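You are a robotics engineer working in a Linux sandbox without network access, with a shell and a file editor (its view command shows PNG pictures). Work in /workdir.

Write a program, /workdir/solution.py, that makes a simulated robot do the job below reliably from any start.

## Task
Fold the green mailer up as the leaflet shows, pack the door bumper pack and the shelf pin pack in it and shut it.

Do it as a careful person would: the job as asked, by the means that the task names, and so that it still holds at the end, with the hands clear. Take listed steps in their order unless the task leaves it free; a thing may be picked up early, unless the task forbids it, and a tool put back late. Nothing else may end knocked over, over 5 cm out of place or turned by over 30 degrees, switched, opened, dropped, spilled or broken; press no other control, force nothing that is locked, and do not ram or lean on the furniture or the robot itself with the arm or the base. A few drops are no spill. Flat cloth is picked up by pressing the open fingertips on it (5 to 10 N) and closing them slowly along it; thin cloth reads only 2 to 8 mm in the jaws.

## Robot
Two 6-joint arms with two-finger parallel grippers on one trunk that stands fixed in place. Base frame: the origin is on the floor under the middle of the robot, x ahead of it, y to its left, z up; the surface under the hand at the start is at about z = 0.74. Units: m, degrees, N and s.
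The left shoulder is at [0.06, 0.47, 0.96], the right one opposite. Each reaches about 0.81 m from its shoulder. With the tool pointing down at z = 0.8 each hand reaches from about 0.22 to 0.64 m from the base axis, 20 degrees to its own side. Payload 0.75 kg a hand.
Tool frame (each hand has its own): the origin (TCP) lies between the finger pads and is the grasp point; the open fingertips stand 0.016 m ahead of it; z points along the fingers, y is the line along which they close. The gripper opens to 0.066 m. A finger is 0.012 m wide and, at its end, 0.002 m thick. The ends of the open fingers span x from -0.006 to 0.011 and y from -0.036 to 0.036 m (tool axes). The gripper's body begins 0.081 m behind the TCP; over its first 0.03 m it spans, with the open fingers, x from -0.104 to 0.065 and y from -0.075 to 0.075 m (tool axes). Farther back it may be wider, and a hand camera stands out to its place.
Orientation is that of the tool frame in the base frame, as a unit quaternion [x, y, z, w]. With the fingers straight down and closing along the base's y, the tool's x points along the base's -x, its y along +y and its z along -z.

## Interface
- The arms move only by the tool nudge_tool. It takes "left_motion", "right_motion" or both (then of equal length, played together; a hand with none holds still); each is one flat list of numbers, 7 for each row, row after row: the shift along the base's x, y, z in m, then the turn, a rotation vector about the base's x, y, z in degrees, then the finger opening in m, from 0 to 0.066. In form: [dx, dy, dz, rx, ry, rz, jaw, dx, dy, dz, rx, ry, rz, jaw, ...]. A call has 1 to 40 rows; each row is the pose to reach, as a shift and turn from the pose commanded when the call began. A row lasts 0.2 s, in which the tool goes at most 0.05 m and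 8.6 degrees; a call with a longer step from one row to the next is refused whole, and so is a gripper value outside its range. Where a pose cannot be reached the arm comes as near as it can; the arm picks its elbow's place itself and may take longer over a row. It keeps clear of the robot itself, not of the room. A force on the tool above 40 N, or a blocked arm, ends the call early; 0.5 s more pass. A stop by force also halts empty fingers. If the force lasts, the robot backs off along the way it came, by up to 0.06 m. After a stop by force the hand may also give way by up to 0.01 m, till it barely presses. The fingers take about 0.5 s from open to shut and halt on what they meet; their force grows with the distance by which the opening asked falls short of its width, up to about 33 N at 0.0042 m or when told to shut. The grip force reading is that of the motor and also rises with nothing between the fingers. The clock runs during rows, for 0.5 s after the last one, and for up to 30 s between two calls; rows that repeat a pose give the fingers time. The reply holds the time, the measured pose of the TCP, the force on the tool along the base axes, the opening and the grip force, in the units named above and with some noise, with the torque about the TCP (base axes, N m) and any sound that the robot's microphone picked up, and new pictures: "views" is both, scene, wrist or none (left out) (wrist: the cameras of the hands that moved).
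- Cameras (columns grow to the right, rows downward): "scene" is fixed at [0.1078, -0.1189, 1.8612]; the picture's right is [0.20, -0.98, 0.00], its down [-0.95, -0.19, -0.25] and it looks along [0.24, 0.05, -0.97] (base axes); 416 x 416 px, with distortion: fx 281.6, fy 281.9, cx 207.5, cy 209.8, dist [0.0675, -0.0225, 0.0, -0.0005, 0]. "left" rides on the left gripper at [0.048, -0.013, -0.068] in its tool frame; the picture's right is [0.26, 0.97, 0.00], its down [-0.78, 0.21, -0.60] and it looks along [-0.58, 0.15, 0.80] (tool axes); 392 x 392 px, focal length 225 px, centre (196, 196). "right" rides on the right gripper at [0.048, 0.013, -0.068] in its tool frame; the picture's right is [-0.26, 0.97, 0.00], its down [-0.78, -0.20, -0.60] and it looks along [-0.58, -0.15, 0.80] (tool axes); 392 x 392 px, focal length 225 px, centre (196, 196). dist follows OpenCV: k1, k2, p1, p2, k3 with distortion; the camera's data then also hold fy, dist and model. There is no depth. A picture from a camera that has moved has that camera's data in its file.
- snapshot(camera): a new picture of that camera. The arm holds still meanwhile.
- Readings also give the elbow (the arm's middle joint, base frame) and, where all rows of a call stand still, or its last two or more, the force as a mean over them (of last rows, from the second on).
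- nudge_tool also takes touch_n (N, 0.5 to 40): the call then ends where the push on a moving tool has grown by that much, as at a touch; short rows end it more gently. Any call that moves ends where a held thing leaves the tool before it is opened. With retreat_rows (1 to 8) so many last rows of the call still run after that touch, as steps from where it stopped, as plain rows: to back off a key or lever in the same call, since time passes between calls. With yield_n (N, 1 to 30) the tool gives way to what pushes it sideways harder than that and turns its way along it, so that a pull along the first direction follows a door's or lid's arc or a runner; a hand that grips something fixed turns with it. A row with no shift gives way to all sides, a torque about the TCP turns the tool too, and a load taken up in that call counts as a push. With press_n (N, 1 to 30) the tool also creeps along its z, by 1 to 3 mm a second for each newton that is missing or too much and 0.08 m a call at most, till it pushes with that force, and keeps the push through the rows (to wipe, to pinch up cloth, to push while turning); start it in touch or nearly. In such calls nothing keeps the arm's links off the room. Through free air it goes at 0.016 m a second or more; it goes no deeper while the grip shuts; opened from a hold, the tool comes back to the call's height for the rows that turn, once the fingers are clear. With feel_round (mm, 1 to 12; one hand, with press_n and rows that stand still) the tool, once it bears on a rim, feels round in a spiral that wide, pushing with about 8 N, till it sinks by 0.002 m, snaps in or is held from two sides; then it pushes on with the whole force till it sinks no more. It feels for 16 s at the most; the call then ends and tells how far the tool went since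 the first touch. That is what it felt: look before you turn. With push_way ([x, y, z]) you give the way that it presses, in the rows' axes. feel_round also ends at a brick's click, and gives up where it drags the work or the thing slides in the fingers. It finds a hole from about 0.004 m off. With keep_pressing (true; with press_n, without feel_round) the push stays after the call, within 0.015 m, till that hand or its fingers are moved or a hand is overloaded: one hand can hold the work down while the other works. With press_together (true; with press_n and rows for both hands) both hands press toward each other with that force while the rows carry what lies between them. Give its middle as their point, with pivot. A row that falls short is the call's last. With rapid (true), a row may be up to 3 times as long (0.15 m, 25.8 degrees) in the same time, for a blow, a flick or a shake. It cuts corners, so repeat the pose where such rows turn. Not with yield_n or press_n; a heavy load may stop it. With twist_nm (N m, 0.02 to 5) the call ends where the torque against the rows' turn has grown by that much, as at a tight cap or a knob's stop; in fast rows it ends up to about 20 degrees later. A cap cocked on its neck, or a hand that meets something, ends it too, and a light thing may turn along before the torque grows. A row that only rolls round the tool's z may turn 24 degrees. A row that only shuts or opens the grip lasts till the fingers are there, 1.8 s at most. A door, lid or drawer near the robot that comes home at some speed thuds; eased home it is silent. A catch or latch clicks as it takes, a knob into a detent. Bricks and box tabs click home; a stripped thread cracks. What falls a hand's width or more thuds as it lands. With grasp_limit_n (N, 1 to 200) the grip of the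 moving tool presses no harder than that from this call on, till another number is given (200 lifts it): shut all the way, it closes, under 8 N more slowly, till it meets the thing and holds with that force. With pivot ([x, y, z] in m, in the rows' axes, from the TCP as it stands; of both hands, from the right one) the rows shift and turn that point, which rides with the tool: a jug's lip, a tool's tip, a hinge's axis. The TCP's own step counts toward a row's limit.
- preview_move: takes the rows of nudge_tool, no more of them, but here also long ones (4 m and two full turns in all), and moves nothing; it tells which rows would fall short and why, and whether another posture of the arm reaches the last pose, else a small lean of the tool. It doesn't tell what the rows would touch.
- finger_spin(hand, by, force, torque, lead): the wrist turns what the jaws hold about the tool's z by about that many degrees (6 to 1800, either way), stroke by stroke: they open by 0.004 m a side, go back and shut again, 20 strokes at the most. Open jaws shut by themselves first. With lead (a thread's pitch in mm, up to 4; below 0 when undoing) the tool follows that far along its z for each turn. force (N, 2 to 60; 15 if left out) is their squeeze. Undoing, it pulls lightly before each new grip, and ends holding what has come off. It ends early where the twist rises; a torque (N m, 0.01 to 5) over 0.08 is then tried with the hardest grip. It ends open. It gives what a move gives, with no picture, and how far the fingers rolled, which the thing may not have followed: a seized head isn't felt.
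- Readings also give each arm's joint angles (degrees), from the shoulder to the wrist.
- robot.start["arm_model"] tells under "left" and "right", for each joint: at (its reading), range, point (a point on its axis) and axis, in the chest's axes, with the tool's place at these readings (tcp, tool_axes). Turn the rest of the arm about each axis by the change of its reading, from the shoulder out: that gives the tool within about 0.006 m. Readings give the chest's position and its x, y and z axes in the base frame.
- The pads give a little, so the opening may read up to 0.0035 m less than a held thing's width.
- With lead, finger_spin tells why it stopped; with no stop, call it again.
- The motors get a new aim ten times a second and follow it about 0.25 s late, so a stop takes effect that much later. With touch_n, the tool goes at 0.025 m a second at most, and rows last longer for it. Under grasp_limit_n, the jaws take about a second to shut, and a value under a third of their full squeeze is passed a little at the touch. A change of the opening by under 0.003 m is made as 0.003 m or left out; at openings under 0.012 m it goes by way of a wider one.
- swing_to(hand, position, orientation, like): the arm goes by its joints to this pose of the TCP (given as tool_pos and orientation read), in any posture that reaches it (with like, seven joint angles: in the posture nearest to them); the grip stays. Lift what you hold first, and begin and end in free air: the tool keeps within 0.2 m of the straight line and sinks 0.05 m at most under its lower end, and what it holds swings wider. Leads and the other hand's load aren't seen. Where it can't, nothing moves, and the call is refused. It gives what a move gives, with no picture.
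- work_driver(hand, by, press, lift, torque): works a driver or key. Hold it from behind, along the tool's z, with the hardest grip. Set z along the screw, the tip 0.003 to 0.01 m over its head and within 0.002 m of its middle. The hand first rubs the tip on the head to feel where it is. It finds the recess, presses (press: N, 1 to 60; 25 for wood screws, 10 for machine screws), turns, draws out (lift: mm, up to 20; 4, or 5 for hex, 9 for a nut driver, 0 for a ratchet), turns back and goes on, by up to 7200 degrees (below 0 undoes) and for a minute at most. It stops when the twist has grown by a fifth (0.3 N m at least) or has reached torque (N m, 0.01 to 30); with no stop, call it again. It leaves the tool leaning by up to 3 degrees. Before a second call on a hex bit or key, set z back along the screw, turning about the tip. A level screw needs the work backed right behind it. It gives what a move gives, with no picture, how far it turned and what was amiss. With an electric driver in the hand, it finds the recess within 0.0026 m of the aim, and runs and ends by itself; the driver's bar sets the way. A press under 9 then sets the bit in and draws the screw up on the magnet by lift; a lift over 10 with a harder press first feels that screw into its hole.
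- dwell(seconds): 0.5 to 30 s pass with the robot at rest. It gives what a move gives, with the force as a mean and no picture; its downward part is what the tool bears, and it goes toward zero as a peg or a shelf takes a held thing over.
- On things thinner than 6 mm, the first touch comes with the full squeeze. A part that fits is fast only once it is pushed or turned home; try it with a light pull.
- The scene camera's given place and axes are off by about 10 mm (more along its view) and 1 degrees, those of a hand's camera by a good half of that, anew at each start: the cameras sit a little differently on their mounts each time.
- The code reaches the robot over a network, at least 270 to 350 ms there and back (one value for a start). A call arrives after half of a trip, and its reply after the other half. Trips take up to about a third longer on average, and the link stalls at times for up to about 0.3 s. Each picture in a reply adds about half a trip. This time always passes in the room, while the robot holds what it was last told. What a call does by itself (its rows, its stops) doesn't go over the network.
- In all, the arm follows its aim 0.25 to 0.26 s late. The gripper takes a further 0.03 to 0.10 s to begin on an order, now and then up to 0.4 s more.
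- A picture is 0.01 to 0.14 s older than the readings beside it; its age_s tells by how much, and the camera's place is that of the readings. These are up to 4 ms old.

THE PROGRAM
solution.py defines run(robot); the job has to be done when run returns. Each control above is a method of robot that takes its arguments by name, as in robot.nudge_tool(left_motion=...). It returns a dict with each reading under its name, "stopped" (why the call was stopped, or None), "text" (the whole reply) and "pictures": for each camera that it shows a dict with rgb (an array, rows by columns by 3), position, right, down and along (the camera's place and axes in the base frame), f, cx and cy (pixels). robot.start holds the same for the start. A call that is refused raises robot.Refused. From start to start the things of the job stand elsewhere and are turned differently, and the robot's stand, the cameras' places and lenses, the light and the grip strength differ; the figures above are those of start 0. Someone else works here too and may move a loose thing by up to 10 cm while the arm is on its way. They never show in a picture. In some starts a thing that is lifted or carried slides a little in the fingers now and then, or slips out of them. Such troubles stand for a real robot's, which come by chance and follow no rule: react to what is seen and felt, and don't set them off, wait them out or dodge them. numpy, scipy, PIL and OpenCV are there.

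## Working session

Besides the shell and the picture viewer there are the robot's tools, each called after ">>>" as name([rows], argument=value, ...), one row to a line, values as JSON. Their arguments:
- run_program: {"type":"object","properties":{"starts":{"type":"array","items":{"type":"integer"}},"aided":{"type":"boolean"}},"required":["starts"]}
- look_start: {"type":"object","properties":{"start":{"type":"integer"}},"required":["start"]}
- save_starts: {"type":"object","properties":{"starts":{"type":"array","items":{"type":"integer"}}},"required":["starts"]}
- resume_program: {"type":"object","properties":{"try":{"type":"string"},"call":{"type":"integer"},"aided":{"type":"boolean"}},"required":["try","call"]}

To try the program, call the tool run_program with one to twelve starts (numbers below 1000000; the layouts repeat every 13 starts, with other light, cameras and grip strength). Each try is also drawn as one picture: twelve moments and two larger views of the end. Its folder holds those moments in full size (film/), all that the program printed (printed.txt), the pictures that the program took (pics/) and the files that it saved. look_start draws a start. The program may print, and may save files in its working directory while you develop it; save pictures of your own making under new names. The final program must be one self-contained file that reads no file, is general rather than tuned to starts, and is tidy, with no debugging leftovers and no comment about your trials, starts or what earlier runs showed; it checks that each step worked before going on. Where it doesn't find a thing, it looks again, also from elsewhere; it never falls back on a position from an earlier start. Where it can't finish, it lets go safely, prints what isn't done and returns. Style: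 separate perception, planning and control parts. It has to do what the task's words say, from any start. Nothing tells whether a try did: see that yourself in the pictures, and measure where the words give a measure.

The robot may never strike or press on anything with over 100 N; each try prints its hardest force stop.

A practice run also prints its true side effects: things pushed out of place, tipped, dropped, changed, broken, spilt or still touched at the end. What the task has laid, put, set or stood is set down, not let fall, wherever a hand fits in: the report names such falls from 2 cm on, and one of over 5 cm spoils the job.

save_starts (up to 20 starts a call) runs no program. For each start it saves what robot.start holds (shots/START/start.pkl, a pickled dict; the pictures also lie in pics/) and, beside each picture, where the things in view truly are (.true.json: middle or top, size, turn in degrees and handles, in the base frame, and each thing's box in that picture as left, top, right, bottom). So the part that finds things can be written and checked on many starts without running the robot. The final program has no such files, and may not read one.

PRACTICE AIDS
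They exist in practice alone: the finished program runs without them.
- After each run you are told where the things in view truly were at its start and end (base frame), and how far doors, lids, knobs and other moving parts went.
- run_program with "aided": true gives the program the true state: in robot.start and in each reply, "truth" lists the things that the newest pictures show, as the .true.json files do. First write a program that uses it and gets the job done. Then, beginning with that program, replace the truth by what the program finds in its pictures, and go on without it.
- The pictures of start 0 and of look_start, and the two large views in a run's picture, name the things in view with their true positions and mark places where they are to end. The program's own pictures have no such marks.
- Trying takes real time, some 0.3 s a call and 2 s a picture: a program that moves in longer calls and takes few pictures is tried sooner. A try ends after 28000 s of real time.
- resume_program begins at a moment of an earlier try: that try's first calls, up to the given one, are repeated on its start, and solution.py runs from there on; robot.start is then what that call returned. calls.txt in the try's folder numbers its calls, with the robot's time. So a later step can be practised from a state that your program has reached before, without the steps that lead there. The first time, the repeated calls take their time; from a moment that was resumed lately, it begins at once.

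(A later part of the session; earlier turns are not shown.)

>>> run_program(starts=[138,52,59,62,44,69,41,120,51,27,64,53], aided=true)

```text
start 138: the program ran to its end; ended at 1480 s after 511 calls; force stops 0; side effects: none; picture: runs/084_start138/film.png
truly, at the start (base frame, m): green mailer middle [0.278, -0.066, 0.741], turned -101.0 degrees; door bumper pack middle [0.35, -0.409, 0.749], turned -67.0 degrees; green mailer inside top [0.282, -0.067, 0.743], turned -101.0 degrees; shelf pin pack middle [0.407, 0.286, 0.749], turned 27.0 degrees; green mailer left outer wall middle [0.305, 0.066, 0.741], turned to 0.0 degrees (shut 90.0, open 0.0); green mailer left wall top middle [0.312, 0.1, 0.741], turned to 0.0 degrees (shut 90.0, open 0.0); green mailer left back ear middle [0.396, 0.041, 0.741], turned to 0.0 degrees (shut 90.0, open 0.0); green mailer left inner wall middle [0.318, 0.134, 0.741], turned to 0.0 degrees (shut 90.0, open 0.0); green mailer right lid wing middle [0.442, -0.217, 0.741], turned to 0.0 degrees (shut 90.0, open 0.0); green mailer left front ear middle [0.211, 0.079, 0.741], turned to -0.0 degrees (shut 90.0, open 0.0); green mailer right back ear middle [0.345, -0.211, 0.741], turned to 0.0 degrees (shut 90.0, open 0.0); green mailer back wall middle [0.372, -0.085, 0.741], turned to -0.0 degrees (shut 90.0, open 0.0); green mailer left lid wing middle [0.488, 0.009, 0.741], turned to 0.0 degrees (shut 90.0, open 0.0); green mailer front wall middle [0.185, -0.047, 0.741], turned to 0.0 degrees (shut 90.0, open 0.0); green mailer right wall top middle [0.244, -0.233, 0.741], turned to 0.0 degrees (shut 90.0, open 0.0); green mailer lid middle [0.464, -0.104, 0.741], turned to -0.0 degrees (shut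 90.0, open 0.0)
truly, at the end (base frame, m): green mailer right wall top middle [0.348, -0.108, 0.805], turned to 82.8 degrees (shut 90.0, open 0.0); green mailer left wall top middle [0.327, 0.091, 0.805], turned to 80.6 degrees (shut 90.0, open 0.0); green mailer right lid wing middle [0.347, -0.099, 0.779], turned to 91.8 degrees (shut 90.0, open 0.0); green mailer left lid wing middle [0.328, 0.083, 0.779], turned to 91.3 degrees (shut 90.0, open 0.0); green mailer right outer wall middle [0.349, -0.111, 0.773], turned to 89.6 degrees (shut 90.0, open 0.0); green mailer right inner wall middle [0.348, -0.104, 0.774], turned to 96.5 degrees (shut 90.0, open 0.0); green mailer left outer wall middle [0.327, 0.095, 0.773], turned to 89.6 degrees (shut 90.0, open 0.0); green mailer left inner wall middle [0.328, 0.088, 0.775], turned to 98.6 degrees (shut 90.0, open 0.0); green mailer lid middle [0.338, -0.008, 0.802], turned to 90.9 degrees (shut 90.0, open 0.0); green mailer front wall middle [0.274, -0.015, 0.773], turned to 89.2 degrees (shut 90.0, open 0.0); green mailer tuck flap middle [0.277, -0.015, 0.772], turned to 88.7 degrees (shut 90.0, open 0.0); green mailer back wall middle [0.401, -0.002, 0.773], turned to 91.2 degrees (shut 90.0, open 0.0)
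truly, parts that move: green mailer left outer wall turns from 90 (shut) to 0 (open) degrees: 0 at the start, 0 to 90.4 on the way, 89.6 at the end; green mailer left wall top turns from 90 (shut) to 0 (open) degrees: 0 at the start, 0 to 97.8 on the way, 80.6 at the end; green mailer left back ear turns from 90 (shut) to 0 (open) degrees: 0 at the start, -37.5 to 149.1 on the way, 89.6 at the end; green mailer left inner wall turns from 90 (shut) to 0 (open) degrees: 0 at the start, 0 to 111.6 on the way, 98.6 at the end; green mailer right lid wing turns from 90 (shut) to 0 (open) degrees: 0 at the start, 0 to 156 on the way, 91.8 at the end; green mailer left front ear turns from 90 (shut) to 0 (open) degrees: -0 at the start, -50.9 to 148.7 on the way, 89.6 at the end; green mailer right back ear turns from 90 (shut) to 0 (open) degrees: 0 at the start, -37.5 to 151.1 on the way, 89.6 at the end; green mailer back wall turns from 90 (shut) to 0 (open) degrees: -0 at the start, -0 to 103.9 on the way, 91.2 at the end

start 52: the program ran to its end; ended at 1475 s after 504 calls; force stops 0; side effects: none; picture: runs/084_start52/film.png
truly, at the start (base frame, m): green mailer middle [0.355, 0.027, 0.741], turned -66.0 degrees; door bumper pack middle [0.399, -0.295, 0.749], turned 178.0 degrees; green mailer inside top [0.359, 0.029, 0.743], turned -66.0 degrees; shelf pin pack middle [0.365, 0.353, 0.749], turned 111.0 degrees; green mailer right front ear middle [0.323, -0.129, 0.741], turned to -0.0 degrees (shut 90.0, open 0.0); green mailer right outer wall middle [0.411, -0.095, 0.741], turned to 0.0 degrees (shut 90.0, open 0.0); green mailer right wall top middle [0.425, -0.127, 0.741], turned to 0.0 degrees (shut 90.0, open 0.0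); green mailer right inner wall middle [0.44, -0.158, 0.741], turned to 0.0 degrees (shut 90.0, open 0.0); green mailer front wall middle [0.269, -0.012, 0.741], turned to 0.0 degrees (shut 90.0, open 0.0); green mailer right back ear middle [0.494, -0.051, 0.741], turned to 0.0 degrees (shut 90.0, open 0.0); green mailer left outer wall middle [0.3, 0.15, 0.741], turned to 0.0 degrees (shut 90.0, open 0.0); green mailer left wall top middle [0.285, 0.182, 0.741], turned to 0.0 degrees (shut 90.0, open 0.0); green mailer left inner wall middle [0.271, 0.213, 0.741], turned to 0.0 degrees (shut 90.0, open 0.0); green mailer left back ear middle [0.388, 0.184, 0.741], turned to 0.0 degrees (shut 90.0, open 0.0); green mailer back wall middle [0.442, 0.067, 0.741], turned to -0.0 degrees (shut 90.0, open 0.0); green mailer left front ear middle [0.216, 0.106, 0.741], turned to -0.0 degrees (shut 90.0, open 0.0)
truly, at the end (base frame, m): green mailer right wall top middle [0.362, -0.107, 0.805], turned to 85.3 degrees (shut 90.0, open 0.0); green mailer left wall top middle [0.341, 0.092, 0.805], turned to 81.4 degrees (shut 90.0, open 0.0); green mailer left lid wing middle [0.342, 0.084, 0.779], turned to 90.7 degrees (shut 90.0, open 0.0); green mailer right lid wing middle [0.361, -0.098, 0.779], turned to 92.9 degrees (shut 90.0, open 0.0); green mailer left outer wall middle [0.34, 0.095, 0.773], turned to 89.6 degrees (shut 90.0, open 0.0); green mailer left inner wall middle [0.341, 0.088, 0.775], turned to 97.9 degrees (shut 90.0, open 0.0); green mailer right outer wall middle [0.363, -0.111, 0.773], turned to 89.6 degrees (shut 90.0, open 0.0); green mailer right inner wall middle [0.362, -0.103, 0.774], turned to 94.0 degrees (shut 90.0, open 0.0); green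 mailer lid middle [0.352, -0.008, 0.802], turned to 91.0 degrees (shut 90.0, open 0.0); green mailer front wall middle [0.287, -0.015, 0.773], turned to 89.3 degrees (shut 90.0, open 0.0); green mailer tuck flap middle [0.29, -0.014, 0.772], turned to 88.6 degrees (shut 90.0, open 0.0); green mailer back wall middle [0.414, -0.001, 0.773], turned to 91.1 degrees (shut 90.0, open 0.0); mailer leaflet middle [0.645, -0.445, 0.873], turned -96.0 degrees
truly, parts that move: green mailer right front ear turns from 90 (shut) to 0 (open) degrees: -0 at the start, -59.4 to 161.9 on the way, 89.6 at the end; green mailer right outer wall turns from 90 (shut) to 0 (open) degrees: 0 at the start, -1.6 to 92.9 on the way, 89.6 at the end; green mailer right wall top turns from 90 (shut) to 0 (open) degrees: 0 at the start, -0.3 to 98 on the way, 85.3 at the end; green mailer right inner wall turns from 90 (shut) to 0 (open) degrees: 0 at the start, 0 to 111.9 on the way, 94 at the end; green mailer front wall turns from 90 (shut) to 0 (open) degrees: 0 at the start, 0 to 155.1 on the way, 89.3 at the end; green mailer right back ear turns from 90 (shut) to 0 (open) degrees: 0 at the start, -35.7 to 153.3 on the way, 89.6 at the end; green mailer left outer wall turns from 90 (shut) to 0 (open) degrees: 0 at the start, 0 to 92.5 on the way, 89.6 at the end; green mailer left wall top turns from 90 (shut) to 0 (open) degrees: 0 at the start, -0.1 to 98 on the way, 81.4 at the end

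start 59: the program ran to its end; ended at 2008 s after 712 calls; force stops 7, the hardest at 47 N; side effects: none; picture: runs/084_start59/film.png
truly, at the start (base frame, m): green mailer middle [0.292, 0.019, 0.741], turned -62.0 degrees; door bumper pack middle [0.235, -0.256, 0.749], turned -99.0 degrees; green mailer inside top [0.296, 0.021, 0.743], turned -62.0 degrees; shelf pin pack middle [0.267, 0.354, 0.749], turned -77.0 degrees; green mailer left lid wing middle [0.407, 0.21, 0.741], turned to 0.0 degrees (shut 90.0, open 0.0); green mailer left back ear middle [0.316, 0.176, 0.741], turned to 0.0 degrees (shut 90.0, open 0.0); green mailer lid middle [0.46, 0.107, 0.741], turned to 0.0 degrees (shut 90.0, open 0.0); green mailer back wall middle [0.377, 0.063, 0.741], turned to -0.0 degrees (shut 90.0, open 0.0); green mailer right front ear middle [0.269, -0.139, 0.741], turned to -0.0 degrees (shut 90.0, open 0.0); green mailer right outer wall middle [0.355, -0.101, 0.741], turned to 0.0 degrees (shut 90.0, open 0.0); green mailer left outer wall middle [0.229, 0.138, 0.741], turned to 0.0 degrees (shut 90.0, open 0.0); green mailer front wall middle [0.208, -0.026, 0.741], turned to 0.0 degrees (shut 90.0, open 0.0); green mailer left wall top middle [0.213, 0.169, 0.741], turned to 0.0 degrees (shut 90.0, open 0.0); green mailer right wall top middle [0.371, -0.132, 0.741], turned to 0.0 degrees (shut 90.0, open 0.0); green mailer left inner wall middle [0.197, 0.199, 0.741], turned to 0.0 degrees (shut 90.0, open 0.0); green mailer tuck flap middle [0.54, 0.149, 0.741], turned to -0.0 degrees (shut 90.0, open 0.0)
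truly, at the end (base frame, m): green mailer left wall top middle [0.338, 0.065, 0.804], turned to 92.0 degrees (shut 90.0, open 0.0); green mailer right wall top middle [0.355, -0.135, 0.805], turned to 83.8 degrees (shut 90.0, open 0.0); green mailer left lid wing middle [0.339, 0.057, 0.779], turned to 89.3 degrees (shut 90.0, open 0.0); green mailer left outer wall middle [0.338, 0.068, 0.773], turned to 89.6 degrees (shut 90.0, open 0.0); green mailer left inner wall middle [0.338, 0.061, 0.773], turned to 87.4 degrees (shut 90.0, open 0.0); green mailer right lid wing middle [0.354, -0.125, 0.779], turned to 94.3 degrees (shut 90.0, open 0.0); green mailer right outer wall middle [0.355, -0.138, 0.773], turned to 89.6 degrees (shut 90.0, open 0.0); green mailer right inner wall middle [0.354, -0.131, 0.774], turned to 95.5 degrees (shut 90.0, open 0.0); green mailer lid middle [0.347, -0.035, 0.802], turned to 91.5 degrees (shut 90.0, open 0.0); green mailer front wall middle [0.282, -0.041, 0.773], turned to 89.4 degrees (shut 90.0, open 0.0); green mailer tuck flap middle [0.285, -0.04, 0.772], turned to 88.1 degrees (shut 90.0, open 0.0); green mailer back wall middle [0.41, -0.03, 0.773], turned to 90.6 degrees (shut 90.0, open 0.0); mailer leaflet middle [0.621, -0.447, 0.873], turned -71.0 degrees
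truly, parts that move: green mailer left lid wing turns from 90 (shut) to 0 (open) degrees: 0 at the start, -9.8 to 157.5 on the way, 89.3 at the end; green mailer left back ear turns from 90 (shut) to 0 (open) degrees: 0 at the start, -54.6 to 152.3 on the way, 89.6 at the end; green mailer lid turns from 90 (shut) to 0 (open) degrees: 0 at the start, -65.1 to 91.5 on the way, 91.5 at the end; green mailer back wall turns from 90 (shut) to 0 (open) degrees: -0 at the start, -0 to 109.8 on the way, 90.6 at the end; green mailer right front ear turns from 90 (shut) to 0 (open) degrees: -0 at the start, -49.9 to 157.4 on the way, 89.6 at the end; green mailer right outer wall turns from 90 (shut) to 0 (open) degrees: 0 at the start, -0.1 to 90.9 on the way, 89.6 at the end; green mailer left outer wall turns from 90 (shut) to 0 (open) degrees: 0 at the start, 0 to 90.4 on the way, 89.6 at the end; green mailer front wall turns from 90 (shut) to 0 (open) degrees: 0 at the start, 0 to 152.4 on the way, 89.4 at the end

start 62: the program ran to its end; ended at 1546 s after 513 calls; force stops 0; side effects: none; picture: runs/084_start62/film.png
truly, at the start (base frame, m): green mailer middle [0.31, 0.055, 0.741], turned -121.0 degrees; door bumper pack middle [0.472, -0.249, 0.749], turned 162.0 degrees; green mailer inside top [0.313, 0.053, 0.743], turned -121.0 degrees; shelf pin pack middle [0.41, 0.408, 0.749], turned 9.0 degrees; green mailer right back ear middle [0.325, -0.103, 0.741], turned to 0.0 degrees (shut 90.0, open 0.0); green mailer left inner wall middle [0.414, 0.231, 0.741], turned to 0.0 degrees (shut 90.0, open 0.0); green mailer left wall top middle [0.397, 0.201, 0.741], turned to 0.0 degrees (shut 90.0, open 0.0); green mailer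 right lid wing middle [0.415, -0.141, 0.741], turned to 0.0 degrees (shut 90.0, open 0.0); green mailer left outer wall middle [0.379, 0.171, 0.741], turned to 0.0 degrees (shut 90.0, open 0.0); green mailer left front ear middle [0.294, 0.214, 0.741], turned to -0.0 degrees (shut 90.0, open 0.0); green mailer right outer wall middle [0.241, -0.061, 0.741], turned to 0.0 degrees (shut 90.0, open 0.0); green mailer right wall top middle [0.223, -0.091, 0.741], turned to 0.0 degrees (shut 90.0, open 0.0); green mailer back wall middle [0.392, 0.006, 0.741], turned to -0.0 degrees (shut 90.0, open 0.0); green mailer right inner wall middle [0.206, -0.12, 0.741], turned to 0.0 degrees (shut 90.0, open 0.0); green mailer lid middle [0.473, -0.041, 0.741], turned to -0.0 degrees (shut 90.0, open 0.0); green mailer left back ear middle [0.457, 0.118, 0.741], turned to 0.0 degrees (shut 90.0, open 0.0)
truly, at the end (base frame, m): green mailer right wall top middle [0.354, -0.109, 0.805], turned to 82.9 degrees (shut 90.0, open 0.0); green mailer left wall top middle [0.336, 0.09, 0.805], turned to 81.2 degrees (shut 90.0, open 0.0); green mailer right lid wing middle [0.352, -0.098, 0.779], turned to 98.8 degrees (shut 90.0, open 0.0); green mailer left lid wing middle [0.336, 0.081, 0.779], turned to 92.4 degrees (shut 90.0, open 0.0); green mailer right outer wall middle [0.354, -0.113, 0.773], turned to 89.6 degrees (shut 90.0, open 0.0); green mailer right inner wall middle [0.353, -0.106, 0.774], turned to 96.4 degrees (shut 90.0, open 0.0); green mailer left outer wall middle [0.335, 0.093, 0.773], turned to 89.6 degrees (shut 90.0, open 0.0); green mailer left inner wall middle [0.336, 0.086, 0.775], turned to 98.1 degrees (shut 90.0, open 0.0); green mailer lid middle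 [0.345, -0.01, 0.802], turned to 91.0 degrees (shut 90.0, open 0.0); green mailer front wall middle [0.28, -0.015, 0.773], turned to 89.2 degrees (shut 90.0, open 0.0); green mailer tuck flap middle [0.283, -0.015, 0.772], turned to 88.6 degrees (shut 90.0, open 0.0); green mailer back wall middle [0.408, -0.004, 0.773], turned to 91.2 degrees (shut 90.0, open 0.0)
truly, parts that move: green mailer right back ear turns from 90 (shut) to 0 (open) degrees: 0 at the start, -50.3 to 153.2 on the way, 89.8 at the end; green mailer left inner wall turns from 90 (shut) to 0 (open) degrees: 0 at the start, 0 to 113 on the way, 98.1 at the end; green mailer left wall top turns from 90 (shut) to 0 (open) degrees: 0 at the start, 0 to 97.8 on the way, 81.2 at the end; green mailer right lid wing turns from 90 (shut) to 0 (open) degrees: 0 at the start, 0 to 165.2 on the way, 98.8 at the end; green mailer left outer wall turns from 90 (shut) to 0 (open) degrees: 0 at the start, 0 to 90.4 on the way, 89.6 at the end; green mailer left front ear turns from 90 (shut) to 0 (open) degrees: -0 at the start, -52.3 to 151.5 on the way, 89.6 at the end; green mailer right outer wall turns from 90 (shut) to 0 (open) degrees: 0 at the start, -0.1 to 90.5 on the way, 89.6 at the end; green mailer right wall top turns from 90 (shut) to 0 (open) degrees: 0 at the start, -0.4 to 93.6 on the way, 82.9 at the end

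start 44: the program ran to its end; ended at 1459 s after 483 calls; force stops 0; side effects: none; picture: runs/084_start44/film.png
truly, at the start (base frame, m): green mailer middle [0.369, 0.166, 0.741], turned -81.0 degrees; door bumper pack middle [0.478, -0.191, 0.749], turned 8.0 degrees; green mailer inside top [0.373, 0.167, 0.743], turned -81.0 degrees; shelf pin pack middle [0.604, 0.399, 0.749], turned -91.0 degrees; green mailer left outer wall middle [0.347, 0.3, 0.741], turned to 0.0 degrees (shut 90.0, open 0.0); green mailer right front ear middle [0.296, 0.025, 0.741], turned to -0.0 degrees (shut 90.0, open 0.0); green mailer left wall top middle [0.342, 0.334, 0.741], turned to 0.0 degrees (shut 90.0, open 0.0); green mailer left front ear middle [0.255, 0.279, 0.741], turned to -0.0 degrees (shut 90.0, open 0.0); green mailer left inner wall middle [0.337, 0.368, 0.741], turned to 0.0 degrees (shut 90.0, open 0.0); green mailer left back ear middle [0.442, 0.308, 0.741], turned to 0.0 degrees (shut 90.0, open 0.0); green mailer right inner wall middle [0.401, -0.035, 0.741], turned to 0.0 degrees (shut 90.0, open 0.0); green mailer right wall top middle [0.396, -0.001, 0.741], turned to 0.0 degrees (shut 90.0, open 0.0); green mailer right outer wall middle [0.39, 0.033, 0.741], turned to 0.0 degrees (shut 90.0, open 0.0); green mailer front wall middle [0.275, 0.151, 0.741], turned to 0.0 degrees (shut 90.0, open 0.0); green mailer back wall middle [0.463, 0.182, 0.741], turned to -0.0 degrees (shut 90.0, open 0.0); green mailer left lid wing middle [0.539, 0.311, 0.741], turned to 0.0 degrees (shut 90.0, open 0.0)
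truly, at the end (base frame, m): green mailer right wall top middle [0.35, -0.109, 0.805], turned to 78.9 degrees (shut 90.0, open 0.0); green mailer left wall top middle [0.331, 0.091, 0.805], turned to 81.1 degrees (shut 90.0, open 0.0); green mailer right lid wing middle [0.349, -0.099, 0.779], turned to 93.4 degrees (shut 90.0, open 0.0); green mailer left lid wing middle [0.332, 0.083, 0.779], turned to 89.1 degrees (shut 90.0, open 0.0); green mailer right outer wall middle [0.351, -0.112, 0.773], turned to 89.7 degrees (shut 90.0, open 0.0); green mailer left outer wall middle [0.331, 0.094, 0.773], turned to 89.6 degrees (shut 90.0, open 0.0); green mailer right inner wall middle [0.35, -0.105, 0.775], turned to 100.3 degrees (shut 90.0, open 0.0); green mailer left inner wall middle [0.332, 0.087, 0.775], turned to 98.1 degrees (shut 90.0, open 0.0); green mailer lid middle [0.341, -0.009, 0.802], turned to 91.1 degrees (shut 90.0, open 0.0); green mailer front wall middle [0.277, -0.015, 0.773], turned to 89.4 degrees (shut 90.0, open 0.0); green mailer tuck flap middle [0.28, -0.015, 0.772], turned to 88.5 degrees (shut 90.0, open 0.0); green mailer back wall middle [0.404, -0.003, 0.773], turned to 91.0 degrees (shut 90.0, open 0.0); mailer leaflet middle [0.704, -0.326, 0.873], turned -95.0 degrees
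truly, parts that move: green mailer left outer wall turns from 90 (shut) to 0 (open) degrees: 0 at the start, 0 to 90.6 on the way, 89.6 at the end; green mailer right front ear turns from 90 (shut) to 0 (open) degrees: -0 at the start, -52.6 to 157.5 on the way, 89.6 at the end; green mailer left wall top turns from 90 (shut) to 0 (open) degrees: 0 at the start, -1.1 to 98 on the way, 81.1 at the end; green mailer left front ear turns from 90 (shut) to 0 (open) degrees: -0 at the start, -52.6 to 151.9 on the way, 89.6 at the end; green mailer left inner wall turns from 90 (shut) to 0 (open) degrees: 0 at the start, -0.1 to 111.5 on the way, 98.1 at the end; green mailer left back ear turns from 90 (shut) to 0 (open) degrees: 0 at the start, -38 to 150.6 on the way, 89.6 at the end; green mailer right inner wall turns from 90 (shut) to 0 (open) degrees: 0 at the start, 0 to 117.8 on the way, 100.3 at the end; green mailer right wall top turns from 90 (shut) to 0 (open) degrees: 0 at the start, -0.3 to 80.1 on the way, 78.9 at the end

start 69: the program ran to its end; ended at 1589 s after 546 calls; force stops 1, the hardest at 40 N; side effects: none; picture: runs/084_start69/film.png
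truly, at the start (base frame, m): green mailer middle [0.334, 0.038, 0.741], turned -94.0 degrees; door bumper pack middle [0.454, -0.21, 0.749], turned 110.0 degrees; green mailer inside top [0.338, 0.038, 0.743], turned -94.0 degrees; shelf pin pack middle [0.48, 0.357, 0.749], turned -172.0 degrees; green mailer left wall top middle [0.347, 0.207, 0.741], turned to 0.0 degrees (shut 90.0, open 0.0); green mailer left inner wall middle [0.349, 0.241, 0.741], turned to 0.0 degrees (shut 90.0, open 0.0); green mailer left outer wall middle [0.344, 0.173, 0.741], turned to 0.0 degrees (shut 90.0, open 0.0); green mailer left back ear middle [0.437, 0.159, 0.741], turned to 0.0 degrees (shut 90.0, open 0.0); green mailer left front ear middle [0.25, 0.173, 0.741], turned to -0.0 degrees (shut 90.0, open 0.0); green mailer left lid wing middle [0.533, 0.139, 0.741], turned to 0.0 degrees (shut 90.0, open 0.0); green mailer right outer wall middle [0.323, -0.097, 0.741], turned to 0.0 degrees (shut 90.0, open 0.0); green mailer right front ear middle [0.23, -0.083, 0.741], turned to -0.0 degrees (shut 90.0, open 0.0); green mailer right wall top middle [0.321, -0.131, 0.741], turned to 0.0 degrees (shut 90.0, open 0.0); green mailer back wall middle [0.429, 0.031, 0.741], turned to -0.0 degrees (shut 90.0, open 0.0); green mailer right inner wall middle [0.318, -0.166, 0.741], turned to 0.0 degrees (shut 90.0, open 0.0); green mailer front wall middle [0.239, 0.045, 0.741], turned to 0.0 degrees (shut 90.0, open 0.0)
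truly, at the end (base frame, m): green mailer right wall top middle [0.348, -0.108, 0.805], turned to 83.9 degrees (shut 90.0, open 0.0); green mailer left wall top middle [0.328, 0.092, 0.805], turned to 83.4 degrees (shut 90.0, open 0.0); green mailer right lid wing middle [0.347, -0.098, 0.779], turned to 92.2 degrees (shut 90.0, open 0.0); green mailer left lid wing middle [0.329, 0.082, 0.779], turned to 93.6 degrees (shut 90.0, open 0.0); green mailer left outer wall middle [0.327, 0.095, 0.773], turned to 89.6 degrees (shut 90.0, open 0.0); green mailer right outer wall middle [0.348, -0.111, 0.773], turned to 89.6 degrees (shut 90.0, open 0.0); green mailer left inner wall middle [0.328, 0.088, 0.774], turned to 95.9 degrees (shut 90.0, open 0.0); green mailer right inner wall middle [0.348, -0.104, 0.774], turned to 95.5 degrees (shut 90.0, open 0.0); green mailer lid middle [0.338, -0.008, 0.802], turned to 91.4 degrees (shut 90.0, open 0.0); green mailer front wall middle [0.274, -0.014, 0.773], turned to 89.4 degrees (shut 90.0, open 0.0); green mailer tuck flap middle [0.277, -0.014, 0.772], turned to 88.2 degrees (shut 90.0, open 0.0); green mailer back wall middle [0.401, -0.001, 0.773], turned to 90.8 degrees (shut 90.0, open 0.0); mailer leaflet middle [0.674, -0.296, 0.873], turned -100.0 degrees
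truly, parts that move: green mailer left wall top turns from 90 (shut) to 0 (open) degrees: 0 at the start, -0.1 to 98.2 on the way, 83.4 at the end; green mailer left inner wall turns from 90 (shut) to 0 (open) degrees: 0 at the start, 0 to 111.1 on the way, 95.9 at the end; green mailer left outer wall turns from 90 (shut) to 0 (open) degrees: 0 at the start, 0 to 92.4 on the way, 89.6 at the end; green mailer left back ear turns from 90 (shut) to 0 (open) degrees: 0 at the start, -38.3 to 150.1 on the way, 89.6 at the end; green mailer left front ear turns from 90 (shut) to 0 (open) degrees: -0 at the start, -27.9 to 152 on the way, 89.6 at the end; green mailer left lid wing turns from 90 (shut) to 0 (open) degrees: 0 at the start, -12.4 to 158.2 on the way, 93.6 at the end; green mailer right outer wall turns from 90 (shut) to 0 (open) degrees: 0 at the start, -1.6 to 92.4 on the way, 89.6 at the end; green mailer right front ear turns from 90 (shut) to 0 (open) degrees: -0 at the start, -27.9 to 155 on the way, 89.6 at the end

start 41: the program ran to its end; ended at 1440 s after 486 calls; force stops 0; side effects: none; picture: runs/084_start41/film.png
truly, at the start (base frame, m): green mailer middle [0.391, 0.169, 0.741], turned -59.0 degrees; door bumper pack middle [0.458, -0.232, 0.749], turned -157.0 degrees; green mailer inside top [0.394, 0.171, 0.743], turned -59.0 degrees; shelf pin pack middle [0.522, 0.496, 0.749], turned 164.0 degrees; green mailer right front ear middle [0.378, 0.01, 0.741], turned to -0.0 degrees (shut 90.0, open 0.0); green mailer front wall middle [0.31, 0.119, 0.741], turned to 0.0 degrees (shut 90.0, open 0.0); green mailer left back ear middle [0.404, 0.328, 0.741], turned to 0.0 degrees (shut 90.0, open 0.0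); green mailer left lid wing middle [0.493, 0.367, 0.741], turned to 0.0 degrees (shut 90.0, open 0.0); green mailer right outer wall middle [0.461, 0.054, 0.741], turned to 0.0 degrees (shut 90.0, open 0.0); green mailer left inner wall middle [0.284, 0.343, 0.741], turned to 0.0 degrees (shut 90.0, open 0.0); green mailer right wall top middle [0.48, 0.024, 0.741], turned to 0.0 degrees (shut 90.0, open 0.0); green mailer left wall top middle [0.302, 0.314, 0.741], turned to 0.0 degrees (shut 90.0, open 0.0); green mailer left outer wall middle [0.32, 0.284, 0.741], turned to 0.0 degrees (shut 90.0, open 0.0); green mailer right inner wall middle [0.497, -0.005, 0.741], turned to 0.0 degrees (shut 90.0, open 0.0); green mailer left front ear middle [0.243, 0.23, 0.741], turned to -0.0 degrees (shut 90.0, open 0.0); green mailer lid middle [0.553, 0.268, 0.741], turned to -0.0 degrees (shut 90.0, open 0.0)
truly, at the end (base frame, m): green mailer right wall top middle [0.353, -0.108, 0.805], turned to 78.9 degrees (shut 90.0, open 0.0); green mailer left wall top middle [0.335, 0.091, 0.805], turned to 81.4 degrees (shut 90.0, open 0.0); green mailer right lid wing middle [0.352, -0.099, 0.779], turned to 92.5 degrees (shut 90.0, open 0.0); green mailer left lid wing middle [0.336, 0.082, 0.779], turned to 93.1 degrees (shut 90.0, open 0.0); green mailer right outer wall middle [0.354, -0.111, 0.773], turned to 89.7 degrees (shut 90.0, open 0.0); green mailer right inner wall middle [0.353, -0.104, 0.775], turned to 100.4 degrees (shut 90.0, open 0.0); green mailer left outer wall middle [0.335, 0.095, 0.773], turned to 89.6 degrees (shut 90.0, open 0.0); green mailer left inner wall middle [0.335, 0.088, 0.774], turned to 97.8 degrees (shut 90.0, open 0.0); green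 mailer lid middle [0.345, -0.008, 0.802], turned to 91.0 degrees (shut 90.0, open 0.0); green mailer front wall middle [0.28, -0.014, 0.773], turned to 89.2 degrees (shut 90.0, open 0.0); green mailer tuck flap middle [0.283, -0.014, 0.772], turned to 88.6 degrees (shut 90.0, open 0.0); green mailer back wall middle [0.407, -0.003, 0.773], turned to 91.1 degrees (shut 90.0, open 0.0); mailer leaflet middle [0.682, -0.278, 0.873], turned -93.0 degrees
truly, parts that move: green mailer right front ear turns from 90 (shut) to 0 (open) degrees: -0 at the start, -54.1 to 161.3 on the way, 89.6 at the end; green mailer front wall turns from 90 (shut) to 0 (open) degrees: 0 at the start, 0 to 153.6 on the way, 89.2 at the end; green mailer left back ear turns from 90 (shut) to 0 (open) degrees: 0 at the start, -32.9 to 150 on the way, 89.6 at the end; green mailer left lid wing turns from 90 (shut) to 0 (open) degrees: 0 at the start, -12.1 to 157.5 on the way, 93.1 at the end; green mailer right outer wall turns from 90 (shut) to 0 (open) degrees: 0 at the start, -0.2 to 90.5 on the way, 89.7 at the end; green mailer left inner wall turns from 90 (shut) to 0 (open) degrees: 0 at the start, 0 to 111.9 on the way, 97.8 at the end; green mailer right wall top turns from 90 (shut) to 0 (open) degrees: 0 at the start, -0.8 to 80.2 on the way, 78.9 at the end; green mailer left wall top turns from 90 (shut) to 0 (open) degrees: 0 at the start, -0.7 to 98.4 on the way, 81.4 at the end

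start 120: the program ran to its end; ended at 1434 s after 476 calls; force stops 0; side effects: none; picture: runs/084_start120/film.png
truly, at the start (base frame, m): green mailer middle [0.32, -0.081, 0.741], turned -81.0 degrees; door bumper pack middle [0.381, -0.388, 0.749], turned 30.0 degrees; green mailer inside top [0.324, -0.081, 0.743], turned -81.0 degrees; shelf pin pack middle [0.485, 0.216, 0.749], turned -20.0 degrees; green mailer left outer wall middle [0.298, 0.052, 0.741], turned to 0.0 degrees (shut 90.0, open 0.0); green mailer left back ear middle [0.392, 0.061, 0.741], turned to 0.0 degrees (shut 90.0, open 0.0); green mailer left wall top middle [0.293, 0.086, 0.741], turned to 0.0 degrees (shut 90.0, open 0.0); green mailer left inner wall middle [0.287, 0.12, 0.741], turned to 0.0 degrees (shut 90.0, open 0.0); mailer leaflet middle [0.655, -0.468, 0.873], turned -79.0 degrees; green mailer back wall middle [0.414, -0.066, 0.741], turned to -0.0 degrees (shut 90.0, open 0.0); green mailer left front ear middle [0.206, 0.031, 0.741], turned to -0.0 degrees (shut 90.0, open 0.0); green mailer left lid wing middle [0.49, 0.063, 0.741], turned to 0.0 degrees (shut 90.0, open 0.0); green mailer right inner wall middle [0.352, -0.283, 0.741], turned to 0.0 degrees (shut 90.0, open 0.0); green mailer front wall middle [0.226, -0.096, 0.741], turned to 0.0 degrees (shut 90.0, open 0.0); green mailer lid middle [0.507, -0.051, 0.741], turned to -0.0 degrees (shut 90.0, open 0.0); green mailer right wall top middle [0.347, -0.249, 0.741], turned to 0.0 degrees (shut 90.0, open 0.0)
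truly, at the end (base frame, m): green mailer right wall top middle [0.349, -0.111, 0.805], turned to 82.8 degrees (shut 90.0, open 0.0); green mailer left wall top middle [0.328, 0.088, 0.805], turned to 81.5 degrees (shut 90.0, open 0.0); green mailer right lid wing middle [0.348, -0.103, 0.779], turned to 89.1 degrees (shut 90.0, open 0.0); green mailer left lid wing middle [0.329, 0.079, 0.779], turned to 92.6 degrees (shut 90.0, open 0.0); green mailer right outer wall middle [0.349, -0.114, 0.773], turned to 89.6 degrees (shut 90.0, open 0.0); green mailer right inner wall middle [0.348, -0.107, 0.774], turned to 96.5 degrees (shut 90.0, open 0.0); green mailer left outer wall middle [0.328, 0.092, 0.773], turned to 89.6 degrees (shut 90.0, open 0.0); green mailer left inner wall middle [0.329, 0.085, 0.774], turned to 97.7 degrees (shut 90.0, open 0.0); green mailer lid middle [0.339, -0.011, 0.802], turned to 90.9 degrees (shut 90.0, open 0.0); green mailer front wall middle [0.274, -0.018, 0.773], turned to 89.2 degrees (shut 90.0, open 0.0); green mailer tuck flap middle [0.277, -0.018, 0.772], turned to 88.7 degrees (shut 90.0, open 0.0); green mailer back wall middle [0.402, -0.005, 0.773], turned to 91.2 degrees (shut 90.0, open 0.0)
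truly, parts that move: green mailer left outer wall turns from 90 (shut) to 0 (open) degrees: 0 at the start, 0 to 91.6 on the way, 89.6 at the end; green mailer left back ear turns from 90 (shut) to 0 (open) degrees: 0 at the start, -39.6 to 150.3 on the way, 89.6 at the end; green mailer left wall top turns from 90 (shut) to 0 (open) degrees: 0 at the start, -0.1 to 98.1 on the way, 81.5 at the end; green mailer left inner wall turns from 90 (shut) to 0 (open) degrees: 0 at the start, 0 to 111.9 on the way, 97.7 at the end; green mailer back wall turns from 90 (shut) to 0 (open) degrees: -0 at the start, -0 to 103.4 on the way, 91.2 at the end; green mailer left front ear turns from 90 (shut) to 0 (open) degrees: -0 at the start, -47.1 to 147.1 on the way, 89.6 at the end; green mailer left lid wing turns from 90 (shut) to 0 (open) degrees: 0 at the start, -9.9 to 156.3 on the way, 92.6 at the end; green mailer right inner wall turns from 90 (shut) to 0 (open) degrees: 0 at the start, 0 to 111.6 on the way, 96.5 at the end

start 51: the program ran to its end; ended at 1456 s after 500 calls; force stops 0; side effects: none; picture: runs/084_start51/film.png
truly, at the start (base frame, m): green mailer middle [0.407, -0.004, 0.741], turned -32.0 degrees; door bumper pack middle [0.409, -0.289, 0.749], turned 160.0 degrees; green mailer inside top [0.409, 0.0, 0.743], turned -32.0 degrees; shelf pin pack middle [0.523, 0.384, 0.749], turned -52.0 degrees; green mailer left back ear middle [0.348, 0.144, 0.741], turned to 0.0 degrees (shut 90.0, open 0.0); green mailer left outer wall middle [0.293, 0.067, 0.741], turned to 0.0 degrees (shut 90.0, open 0.0); green mailer left wall top middle [0.263, 0.086, 0.741], turned to 0.0 degrees (shut 90.0, open 0.0); green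 mailer left inner wall middle [0.234, 0.104, 0.741], turned to 0.0 degrees (shut 90.0, open 0.0); green mailer front wall middle [0.357, -0.085, 0.741], turned to 0.0 degrees (shut 90.0, open 0.0); green mailer left front ear middle [0.248, -0.016, 0.741], turned to -0.0 degrees (shut 90.0, open 0.0); green mailer left lid wing middle [0.41, 0.219, 0.741], turned to 0.0 degrees (shut 90.0, open 0.0); green mailer back wall middle [0.458, 0.078, 0.741], turned to -0.0 degrees (shut 90.0, open 0.0); green mailer lid middle [0.507, 0.157, 0.741], turned to 0.0 degrees (shut 90.0, open 0.0); green mailer right front ear middle [0.467, -0.152, 0.741], turned to -0.0 degrees (shut 90.0, open 0.0); green mailer tuck flap middle [0.555, 0.234, 0.741], turned to -0.0 degrees (shut 90.0, open 0.0); green mailer right outer wall middle [0.522, -0.075, 0.741], turned to 0.0 degrees (shut 90.0, open 0.0)
truly, at the end (base frame, m): green mailer right wall top middle [0.351, -0.109, 0.805], turned to 79.6 degrees (shut 90.0, open 0.0); green mailer left wall top middle [0.333, 0.091, 0.805], turned to 80.9 degrees (shut 90.0, open 0.0); green mailer right lid wing middle [0.35, -0.1, 0.779], turned to 92.4 degrees (shut 90.0, open 0.0); green mailer left lid wing middle [0.334, 0.082, 0.779], turned to 92.5 degrees (shut 90.0, open 0.0); green mailer right outer wall middle [0.351, -0.112, 0.773], turned to 89.7 degrees (shut 90.0, open 0.0); green mailer left outer wall middle [0.332, 0.094, 0.773], turned to 89.6 degrees (shut 90.0, open 0.0); green mailer right inner wall middle [0.35, -0.105, 0.775], turned to 99.6 degrees (shut 90.0, open 0.0); green mailer left inner wall middle [0.333, 0.087, 0.775], turned to 98.3 degrees (shut 90.0, open 0.0); green mailer lid middle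 [0.342, -0.009, 0.802], turned to 91.1 degrees (shut 90.0, open 0.0); green mailer front wall middle [0.277, -0.015, 0.773], turned to 89.3 degrees (shut 90.0, open 0.0); green mailer tuck flap middle [0.281, -0.014, 0.772], turned to 88.5 degrees (shut 90.0, open 0.0); green mailer back wall middle [0.405, -0.003, 0.773], turned to 91.0 degrees (shut 90.0, open 0.0); mailer leaflet middle [0.642, -0.414, 0.873], turned -82.0 degrees
truly, parts that move: green mailer left back ear turns from 90 (shut) to 0 (open) degrees: 0 at the start, -27.8 to 148.7 on the way, 89.6 at the end; green mailer left outer wall turns from 90 (shut) to 0 (open) degrees: 0 at the start, 0 to 91.1 on the way, 89.6 at the end; green mailer left wall top turns from 90 (shut) to 0 (open) degrees: 0 at the start, 0 to 98 on the way, 80.9 at the end; green mailer left inner wall turns from 90 (shut) to 0 (open) degrees: 0 at the start, 0 to 109.2 on the way, 98.3 at the end; green mailer front wall turns from 90 (shut) to 0 (open) degrees: 0 at the start, 0 to 152.8 on the way, 89.3 at the end; green mailer left front ear turns from 90 (shut) to 0 (open) degrees: -0 at the start, -51.5 to 152.4 on the way, 89.6 at the end; green mailer left lid wing turns from 90 (shut) to 0 (open) degrees: 0 at the start, -11.3 to 156.5 on the way, 92.5 at the end; green mailer back wall turns from 90 (shut) to 0 (open) degrees: -0 at the start, -0 to 103.6 on the way, 91 at the end

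start 27: the program ran to its end; ended at 1462 s after 490 calls; force stops 0; side effects: none; picture: runs/084_start27/film.png
truly, at the start (base frame, m): green mailer middle [0.271, 0.039, 0.741], turned -101.0 degrees; door bumper pack middle [0.37, -0.211, 0.749], turned 131.0 degrees; green mailer inside top [0.275, 0.039, 0.743], turned -101.0 degrees; shelf pin pack middle [0.575, 0.235, 0.749], turned -8.0 degrees; green mailer right outer wall middle [0.245, -0.093, 0.741], turned to 0.0 degrees (shut 90.0, open 0.0); green mailer left outer wall middle [0.296, 0.172, 0.741], turned to 0.0 degrees (shut 90.0, open 0.0); green mailer left back ear middle [0.388, 0.148, 0.741], turned to 0.0 degrees (shut 90.0, open 0.0); green mailer left wall top middle [0.303, 0.206, 0.741], turned to 0.0 degrees (shut 90.0, open 0.0); green mailer right wall top middle [0.239, -0.128, 0.741], turned to 0.0 degrees (shut 90.0, open 0.0); green mailer right back ear middle [0.339, -0.105, 0.741], turned to 0.0 degrees (shut 90.0, open 0.0); green mailer left inner wall middle [0.309, 0.24, 0.741], turned to 0.0 degrees (shut 90.0, open 0.0); green mailer right inner wall middle [0.232, -0.161, 0.741], turned to 0.0 degrees (shut 90.0, open 0.0); green mailer right front ear middle [0.154, -0.069, 0.741], turned to -0.0 degrees (shut 90.0, open 0.0); green mailer back wall middle [0.365, 0.021, 0.741], turned to -0.0 degrees (shut 90.0, open 0.0); green mailer left front ear middle [0.203, 0.183, 0.741], turned to -0.0 degrees (shut 90.0, open 0.0); green mailer left lid wing middle [0.48, 0.117, 0.741], turned to 0.0 degrees (shut 90.0, open 0.0)
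truly, at the end (base frame, m): green mailer right wall top middle [0.354, -0.115, 0.805], turned to 82.9 degrees (shut 90.0, open 0.0); green mailer left wall top middle [0.338, 0.085, 0.805], turned to 81.7 degrees (shut 90.0, open 0.0); green mailer right lid wing middle [0.353, -0.105, 0.779], turned to 92.5 degrees (shut 90.0, open 0.0); green mailer left lid wing middle [0.339, 0.076, 0.779], turned to 91.9 degrees (shut 90.0, open 0.0); green mailer right outer wall middle [0.354, -0.118, 0.773], turned to 89.6 degrees (shut 90.0, open 0.0); green mailer left outer wall middle [0.338, 0.089, 0.773], turned to 89.6 degrees (shut 90.0, open 0.0); green mailer right inner wall middle [0.354, -0.111, 0.774], turned to 96.4 degrees (shut 90.0, open 0.0); green mailer left inner wall middle [0.339, 0.081, 0.774], turned to 97.5 degrees (shut 90.0, open 0.0); green mailer lid middle [0.346, -0.015, 0.802], turned to 91.0 degrees (shut 90.0, open 0.0); green mailer front wall middle [0.282, -0.02, 0.773], turned to 89.3 degrees (shut 90.0, open 0.0); green mailer tuck flap middle [0.285, -0.019, 0.772], turned to 88.6 degrees (shut 90.0, open 0.0); green mailer back wall middle [0.409, -0.01, 0.773], turned to 91.1 degrees (shut 90.0, open 0.0); mailer leaflet middle [0.643, -0.347, 0.873], turned -79.0 degrees
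truly, parts that move: green mailer right outer wall turns from 90 (shut) to 0 (open) degrees: 0 at the start, -0.3 to 91.3 on the way, 89.6 at the end; green mailer left outer wall turns from 90 (shut) to 0 (open) degrees: 0 at the start, 0 to 90.4 on the way, 89.6 at the end; green mailer left back ear turns from 90 (shut) to 0 (open) degrees: 0 at the start, -43.7 to 150.4 on the way, 89.6 at the end; green mailer left wall top turns from 90 (shut) to 0 (open) degrees: 0 at the start, 0 to 97.7 on the way, 81.7 at the end; green mailer right wall top turns from 90 (shut) to 0 (open) degrees: 0 at the start, -0.3 to 98.3 on the way, 82.9 at the end; green mailer right back ear turns from 90 (shut) to 0 (open) degrees: 0 at the start, -43.7 to 154.5 on the way, 89.6 at the end; green mailer left inner wall turns from 90 (shut) to 0 (open) degrees: 0 at the start, 0 to 111 on the way, 97.5 at the end; green mailer right inner wall turns from 90 (shut) to 0 (open) degrees: 0 at the start, 0 to 115.3 on the way, 96.4 at the end

start 64: the program ran to its end; ended at 1558 s after 519 calls; force stops 0; side effects: none; picture: runs/084_start64/film.png
truly, at the start (base frame, m): green mailer middle [0.407, -0.004, 0.741], turned -32.0 degrees; door bumper pack middle [0.409, -0.289, 0.749], turned 160.0 degrees; green mailer inside top [0.409, 0.0, 0.743], turned -32.0 degrees; shelf pin pack middle [0.523, 0.384, 0.749], turned -52.0 degrees; green mailer front wall middle [0.357, -0.085, 0.741], turned to 0.0 degrees (shut 90.0, open 0.0); green mailer left back ear middle [0.348, 0.144, 0.741], turned to 0.0 degrees (shut 90.0, open 0.0); green mailer left outer wall middle [0.293, 0.067, 0.741], turned to 0.0 degrees (shut 90.0, open 0.0); green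 mailer left wall top middle [0.263, 0.086, 0.741], turned to 0.0 degrees (shut 90.0, open 0.0); green mailer left inner wall middle [0.234, 0.104, 0.741], turned to 0.0 degrees (shut 90.0, open 0.0); green mailer right front ear middle [0.467, -0.152, 0.741], turned to -0.0 degrees (shut 90.0, open 0.0); green mailer left front ear middle [0.248, -0.016, 0.741], turned to -0.0 degrees (shut 90.0, open 0.0); green mailer left lid wing middle [0.41, 0.219, 0.741], turned to 0.0 degrees (shut 90.0, open 0.0); green mailer back wall middle [0.458, 0.078, 0.741], turned to -0.0 degrees (shut 90.0, open 0.0); green mailer right outer wall middle [0.522, -0.075, 0.741], turned to 0.0 degrees (shut 90.0, open 0.0); green mailer lid middle [0.507, 0.157, 0.741], turned to 0.0 degrees (shut 90.0, open 0.0); green mailer right wall top middle [0.552, -0.093, 0.741], turned to 0.0 degrees (shut 90.0, open 0.0)
truly, at the end (base frame, m): green mailer right wall top middle [0.354, -0.106, 0.805], turned to 85.6 degrees (shut 90.0, open 0.0); green mailer left wall top middle [0.331, 0.093, 0.805], turned to 83.9 degrees (shut 90.0, open 0.0); green mailer right lid wing middle [0.353, -0.098, 0.779], turned to 89.1 degrees (shut 90.0, open 0.0); green mailer left lid wing middle [0.332, 0.084, 0.779], turned to 92.3 degrees (shut 90.0, open 0.0); green mailer left outer wall middle [0.331, 0.096, 0.773], turned to 89.6 degrees (shut 90.0, open 0.0); green mailer right outer wall middle [0.355, -0.109, 0.773], turned to 89.6 degrees (shut 90.0, open 0.0); green mailer left inner wall middle [0.331, 0.089, 0.774], turned to 95.4 degrees (shut 90.0, open 0.0); green mailer right inner wall middle [0.354, -0.102, 0.774], turned to 93.7 degrees (shut 90.0, open 0.0); green mailer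 lid middle [0.343, -0.006, 0.802], turned to 91.1 degrees (shut 90.0, open 0.0); green mailer front wall middle [0.279, -0.014, 0.773], turned to 89.3 degrees (shut 90.0, open 0.0); green mailer tuck flap middle [0.282, -0.014, 0.772], turned to 88.5 degrees (shut 90.0, open 0.0); green mailer back wall middle [0.406, 0.001, 0.773], turned to 91.0 degrees (shut 90.0, open 0.0); mailer leaflet middle [0.642, -0.414, 0.873], turned -82.0 degrees
truly, parts that move: green mailer front wall turns from 90 (shut) to 0 (open) degrees: 0 at the start, 0 to 148.8 on the way, 89.3 at the end; green mailer left back ear turns from 90 (shut) to 0 (open) degrees: 0 at the start, -35.4 to 151.3 on the way, 89.6 at the end; green mailer left outer wall turns from 90 (shut) to 0 (open) degrees: 0 at the start, 0 to 91 on the way, 89.6 at the end; green mailer left wall top turns from 90 (shut) to 0 (open) degrees: 0 at the start, 0 to 98.3 on the way, 83.9 at the end; green mailer left inner wall turns from 90 (shut) to 0 (open) degrees: 0 at the start, 0 to 114.5 on the way, 95.4 at the end; green mailer right front ear turns from 90 (shut) to 0 (open) degrees: -0 at the start, -36 to 154.9 on the way, 89.6 at the end; green mailer left front ear turns from 90 (shut) to 0 (open) degrees: -0 at the start, -36 to 152.7 on the way, 89.6 at the end; green mailer left lid wing turns from 90 (shut) to 0 (open) degrees: 0 at the start, -11.8 to 156.2 on the way, 92.3 at the end

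start 53: the program ran to its end; ended at 1527 s after 513 calls; force stops 0; side effects: none; picture: runs/084_start53/film.png
truly, at the start (base frame, m): green mailer middle [0.271, 0.039, 0.741], turned -101.0 degrees; door bumper pack middle [0.37, -0.211, 0.749], turned 131.0 degrees; green mailer inside top [0.275, 0.039, 0.743], turned -101.0 degrees; shelf pin pack middle [0.575, 0.235, 0.749], turned -8.0 degrees; green mailer right lid wing middle [0.436, -0.11, 0.741], turned to 0.0 degrees (shut 90.0, open 0.0); green mailer right back ear middle [0.339, -0.105, 0.741], turned to 0.0 degrees (shut 90.0, open 0.0); green mailer left back ear middle [0.388, 0.148, 0.741], turned to 0.0 degrees (shut 90.0, open 0.0); green mailer left wall top middle [0.303, 0.206, 0.741], turned to 0.0 degrees (shut 90.0, open 0.0); green mailer left outer wall middle [0.296, 0.172, 0.741], turned to 0.0 degrees (shut 90.0, open 0.0); green mailer left inner wall middle [0.309, 0.24, 0.741], turned to 0.0 degrees (shut 90.0, open 0.0); green mailer left lid wing middle [0.48, 0.117, 0.741], turned to 0.0 degrees (shut 90.0, open 0.0); green mailer right wall top middle [0.239, -0.128, 0.741], turned to 0.0 degrees (shut 90.0, open 0.0); green mailer right outer wall middle [0.245, -0.093, 0.741], turned to 0.0 degrees (shut 90.0, open 0.0); green mailer right inner wall middle [0.232, -0.161, 0.741], turned to 0.0 degrees (shut 90.0, open 0.0); green mailer lid middle [0.457, 0.003, 0.741], turned to -0.0 degrees (shut 90.0, open 0.0); green mailer back wall middle [0.365, 0.021, 0.741], turned to -0.0 degrees (shut 90.0, open 0.0)
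truly, at the end (base frame, m): green mailer right wall top middle [0.356, -0.116, 0.805], turned to 79.8 degrees (shut 90.0, open 0.0); green mailer left wall top middle [0.336, 0.084, 0.805], turned to 82.2 degrees (shut 90.0, open 0.0); green mailer left lid wing middle [0.337, 0.074, 0.779], turned to 92.9 degrees (shut 90.0, open 0.0); green mailer right lid wing middle [0.355, -0.106, 0.779], turned to 93.1 degrees (shut 90.0, open 0.0); green mailer left outer wall middle [0.336, 0.087, 0.773], turned to 89.6 degrees (shut 90.0, open 0.0); green mailer right outer wall middle [0.356, -0.119, 0.773], turned to 89.6 degrees (shut 90.0, open 0.0); green mailer right inner wall middle [0.356, -0.112, 0.775], turned to 99.5 degrees (shut 90.0, open 0.0); green mailer left inner wall middle [0.337, 0.08, 0.774], turned to 97.0 degrees (shut 90.0, open 0.0); green mailer lid middle [0.347, -0.016, 0.802], turned to 91.0 degrees (shut 90.0, open 0.0); green mailer front wall middle [0.282, -0.022, 0.773], turned to 89.3 degrees (shut 90.0, open 0.0); green mailer tuck flap middle [0.285, -0.022, 0.772], turned to 88.6 degrees (shut 90.0, open 0.0); green mailer back wall middle [0.409, -0.01, 0.773], turned to 91.1 degrees (shut 90.0, open 0.0); mailer leaflet middle [0.643, -0.347, 0.873], turned -79.0 degrees
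truly, parts that move: green mailer right lid wing turns from 90 (shut) to 0 (open) degrees: 0 at the start, 0 to 157.6 on the way, 93.1 at the end; green mailer right back ear turns from 90 (shut) to 0 (open) degrees: 0 at the start, -37.4 to 152.8 on the way, 89.6 at the end; green mailer left back ear turns from 90 (shut) to 0 (open) degrees: 0 at the start, -37.4 to 152.5 on the way, 89.6 at the end; green mailer left wall top turns from 90 (shut) to 0 (open) degrees: 0 at the start, 0 to 98 on the way, 82.2 at the end; green mailer left outer wall turns from 90 (shut) to 0 (open) degrees: 0 at the start, 0 to 90.8 on the way, 89.6 at the end; green mailer left inner wall turns from 90 (shut) to 0 (open) degrees: 0 at the start, 0 to 115.2 on the way, 97 at the end; green mailer left lid wing turns from 90 (shut) to 0 (open) degrees: 0 at the start, -11.7 to 156.7 on the way, 92.9 at the end; green mailer right wall top turns from 90 (shut) to 0 (open) degrees: 0 at the start, -0.5 to 81.1 on the way, 79.8 at the end
```

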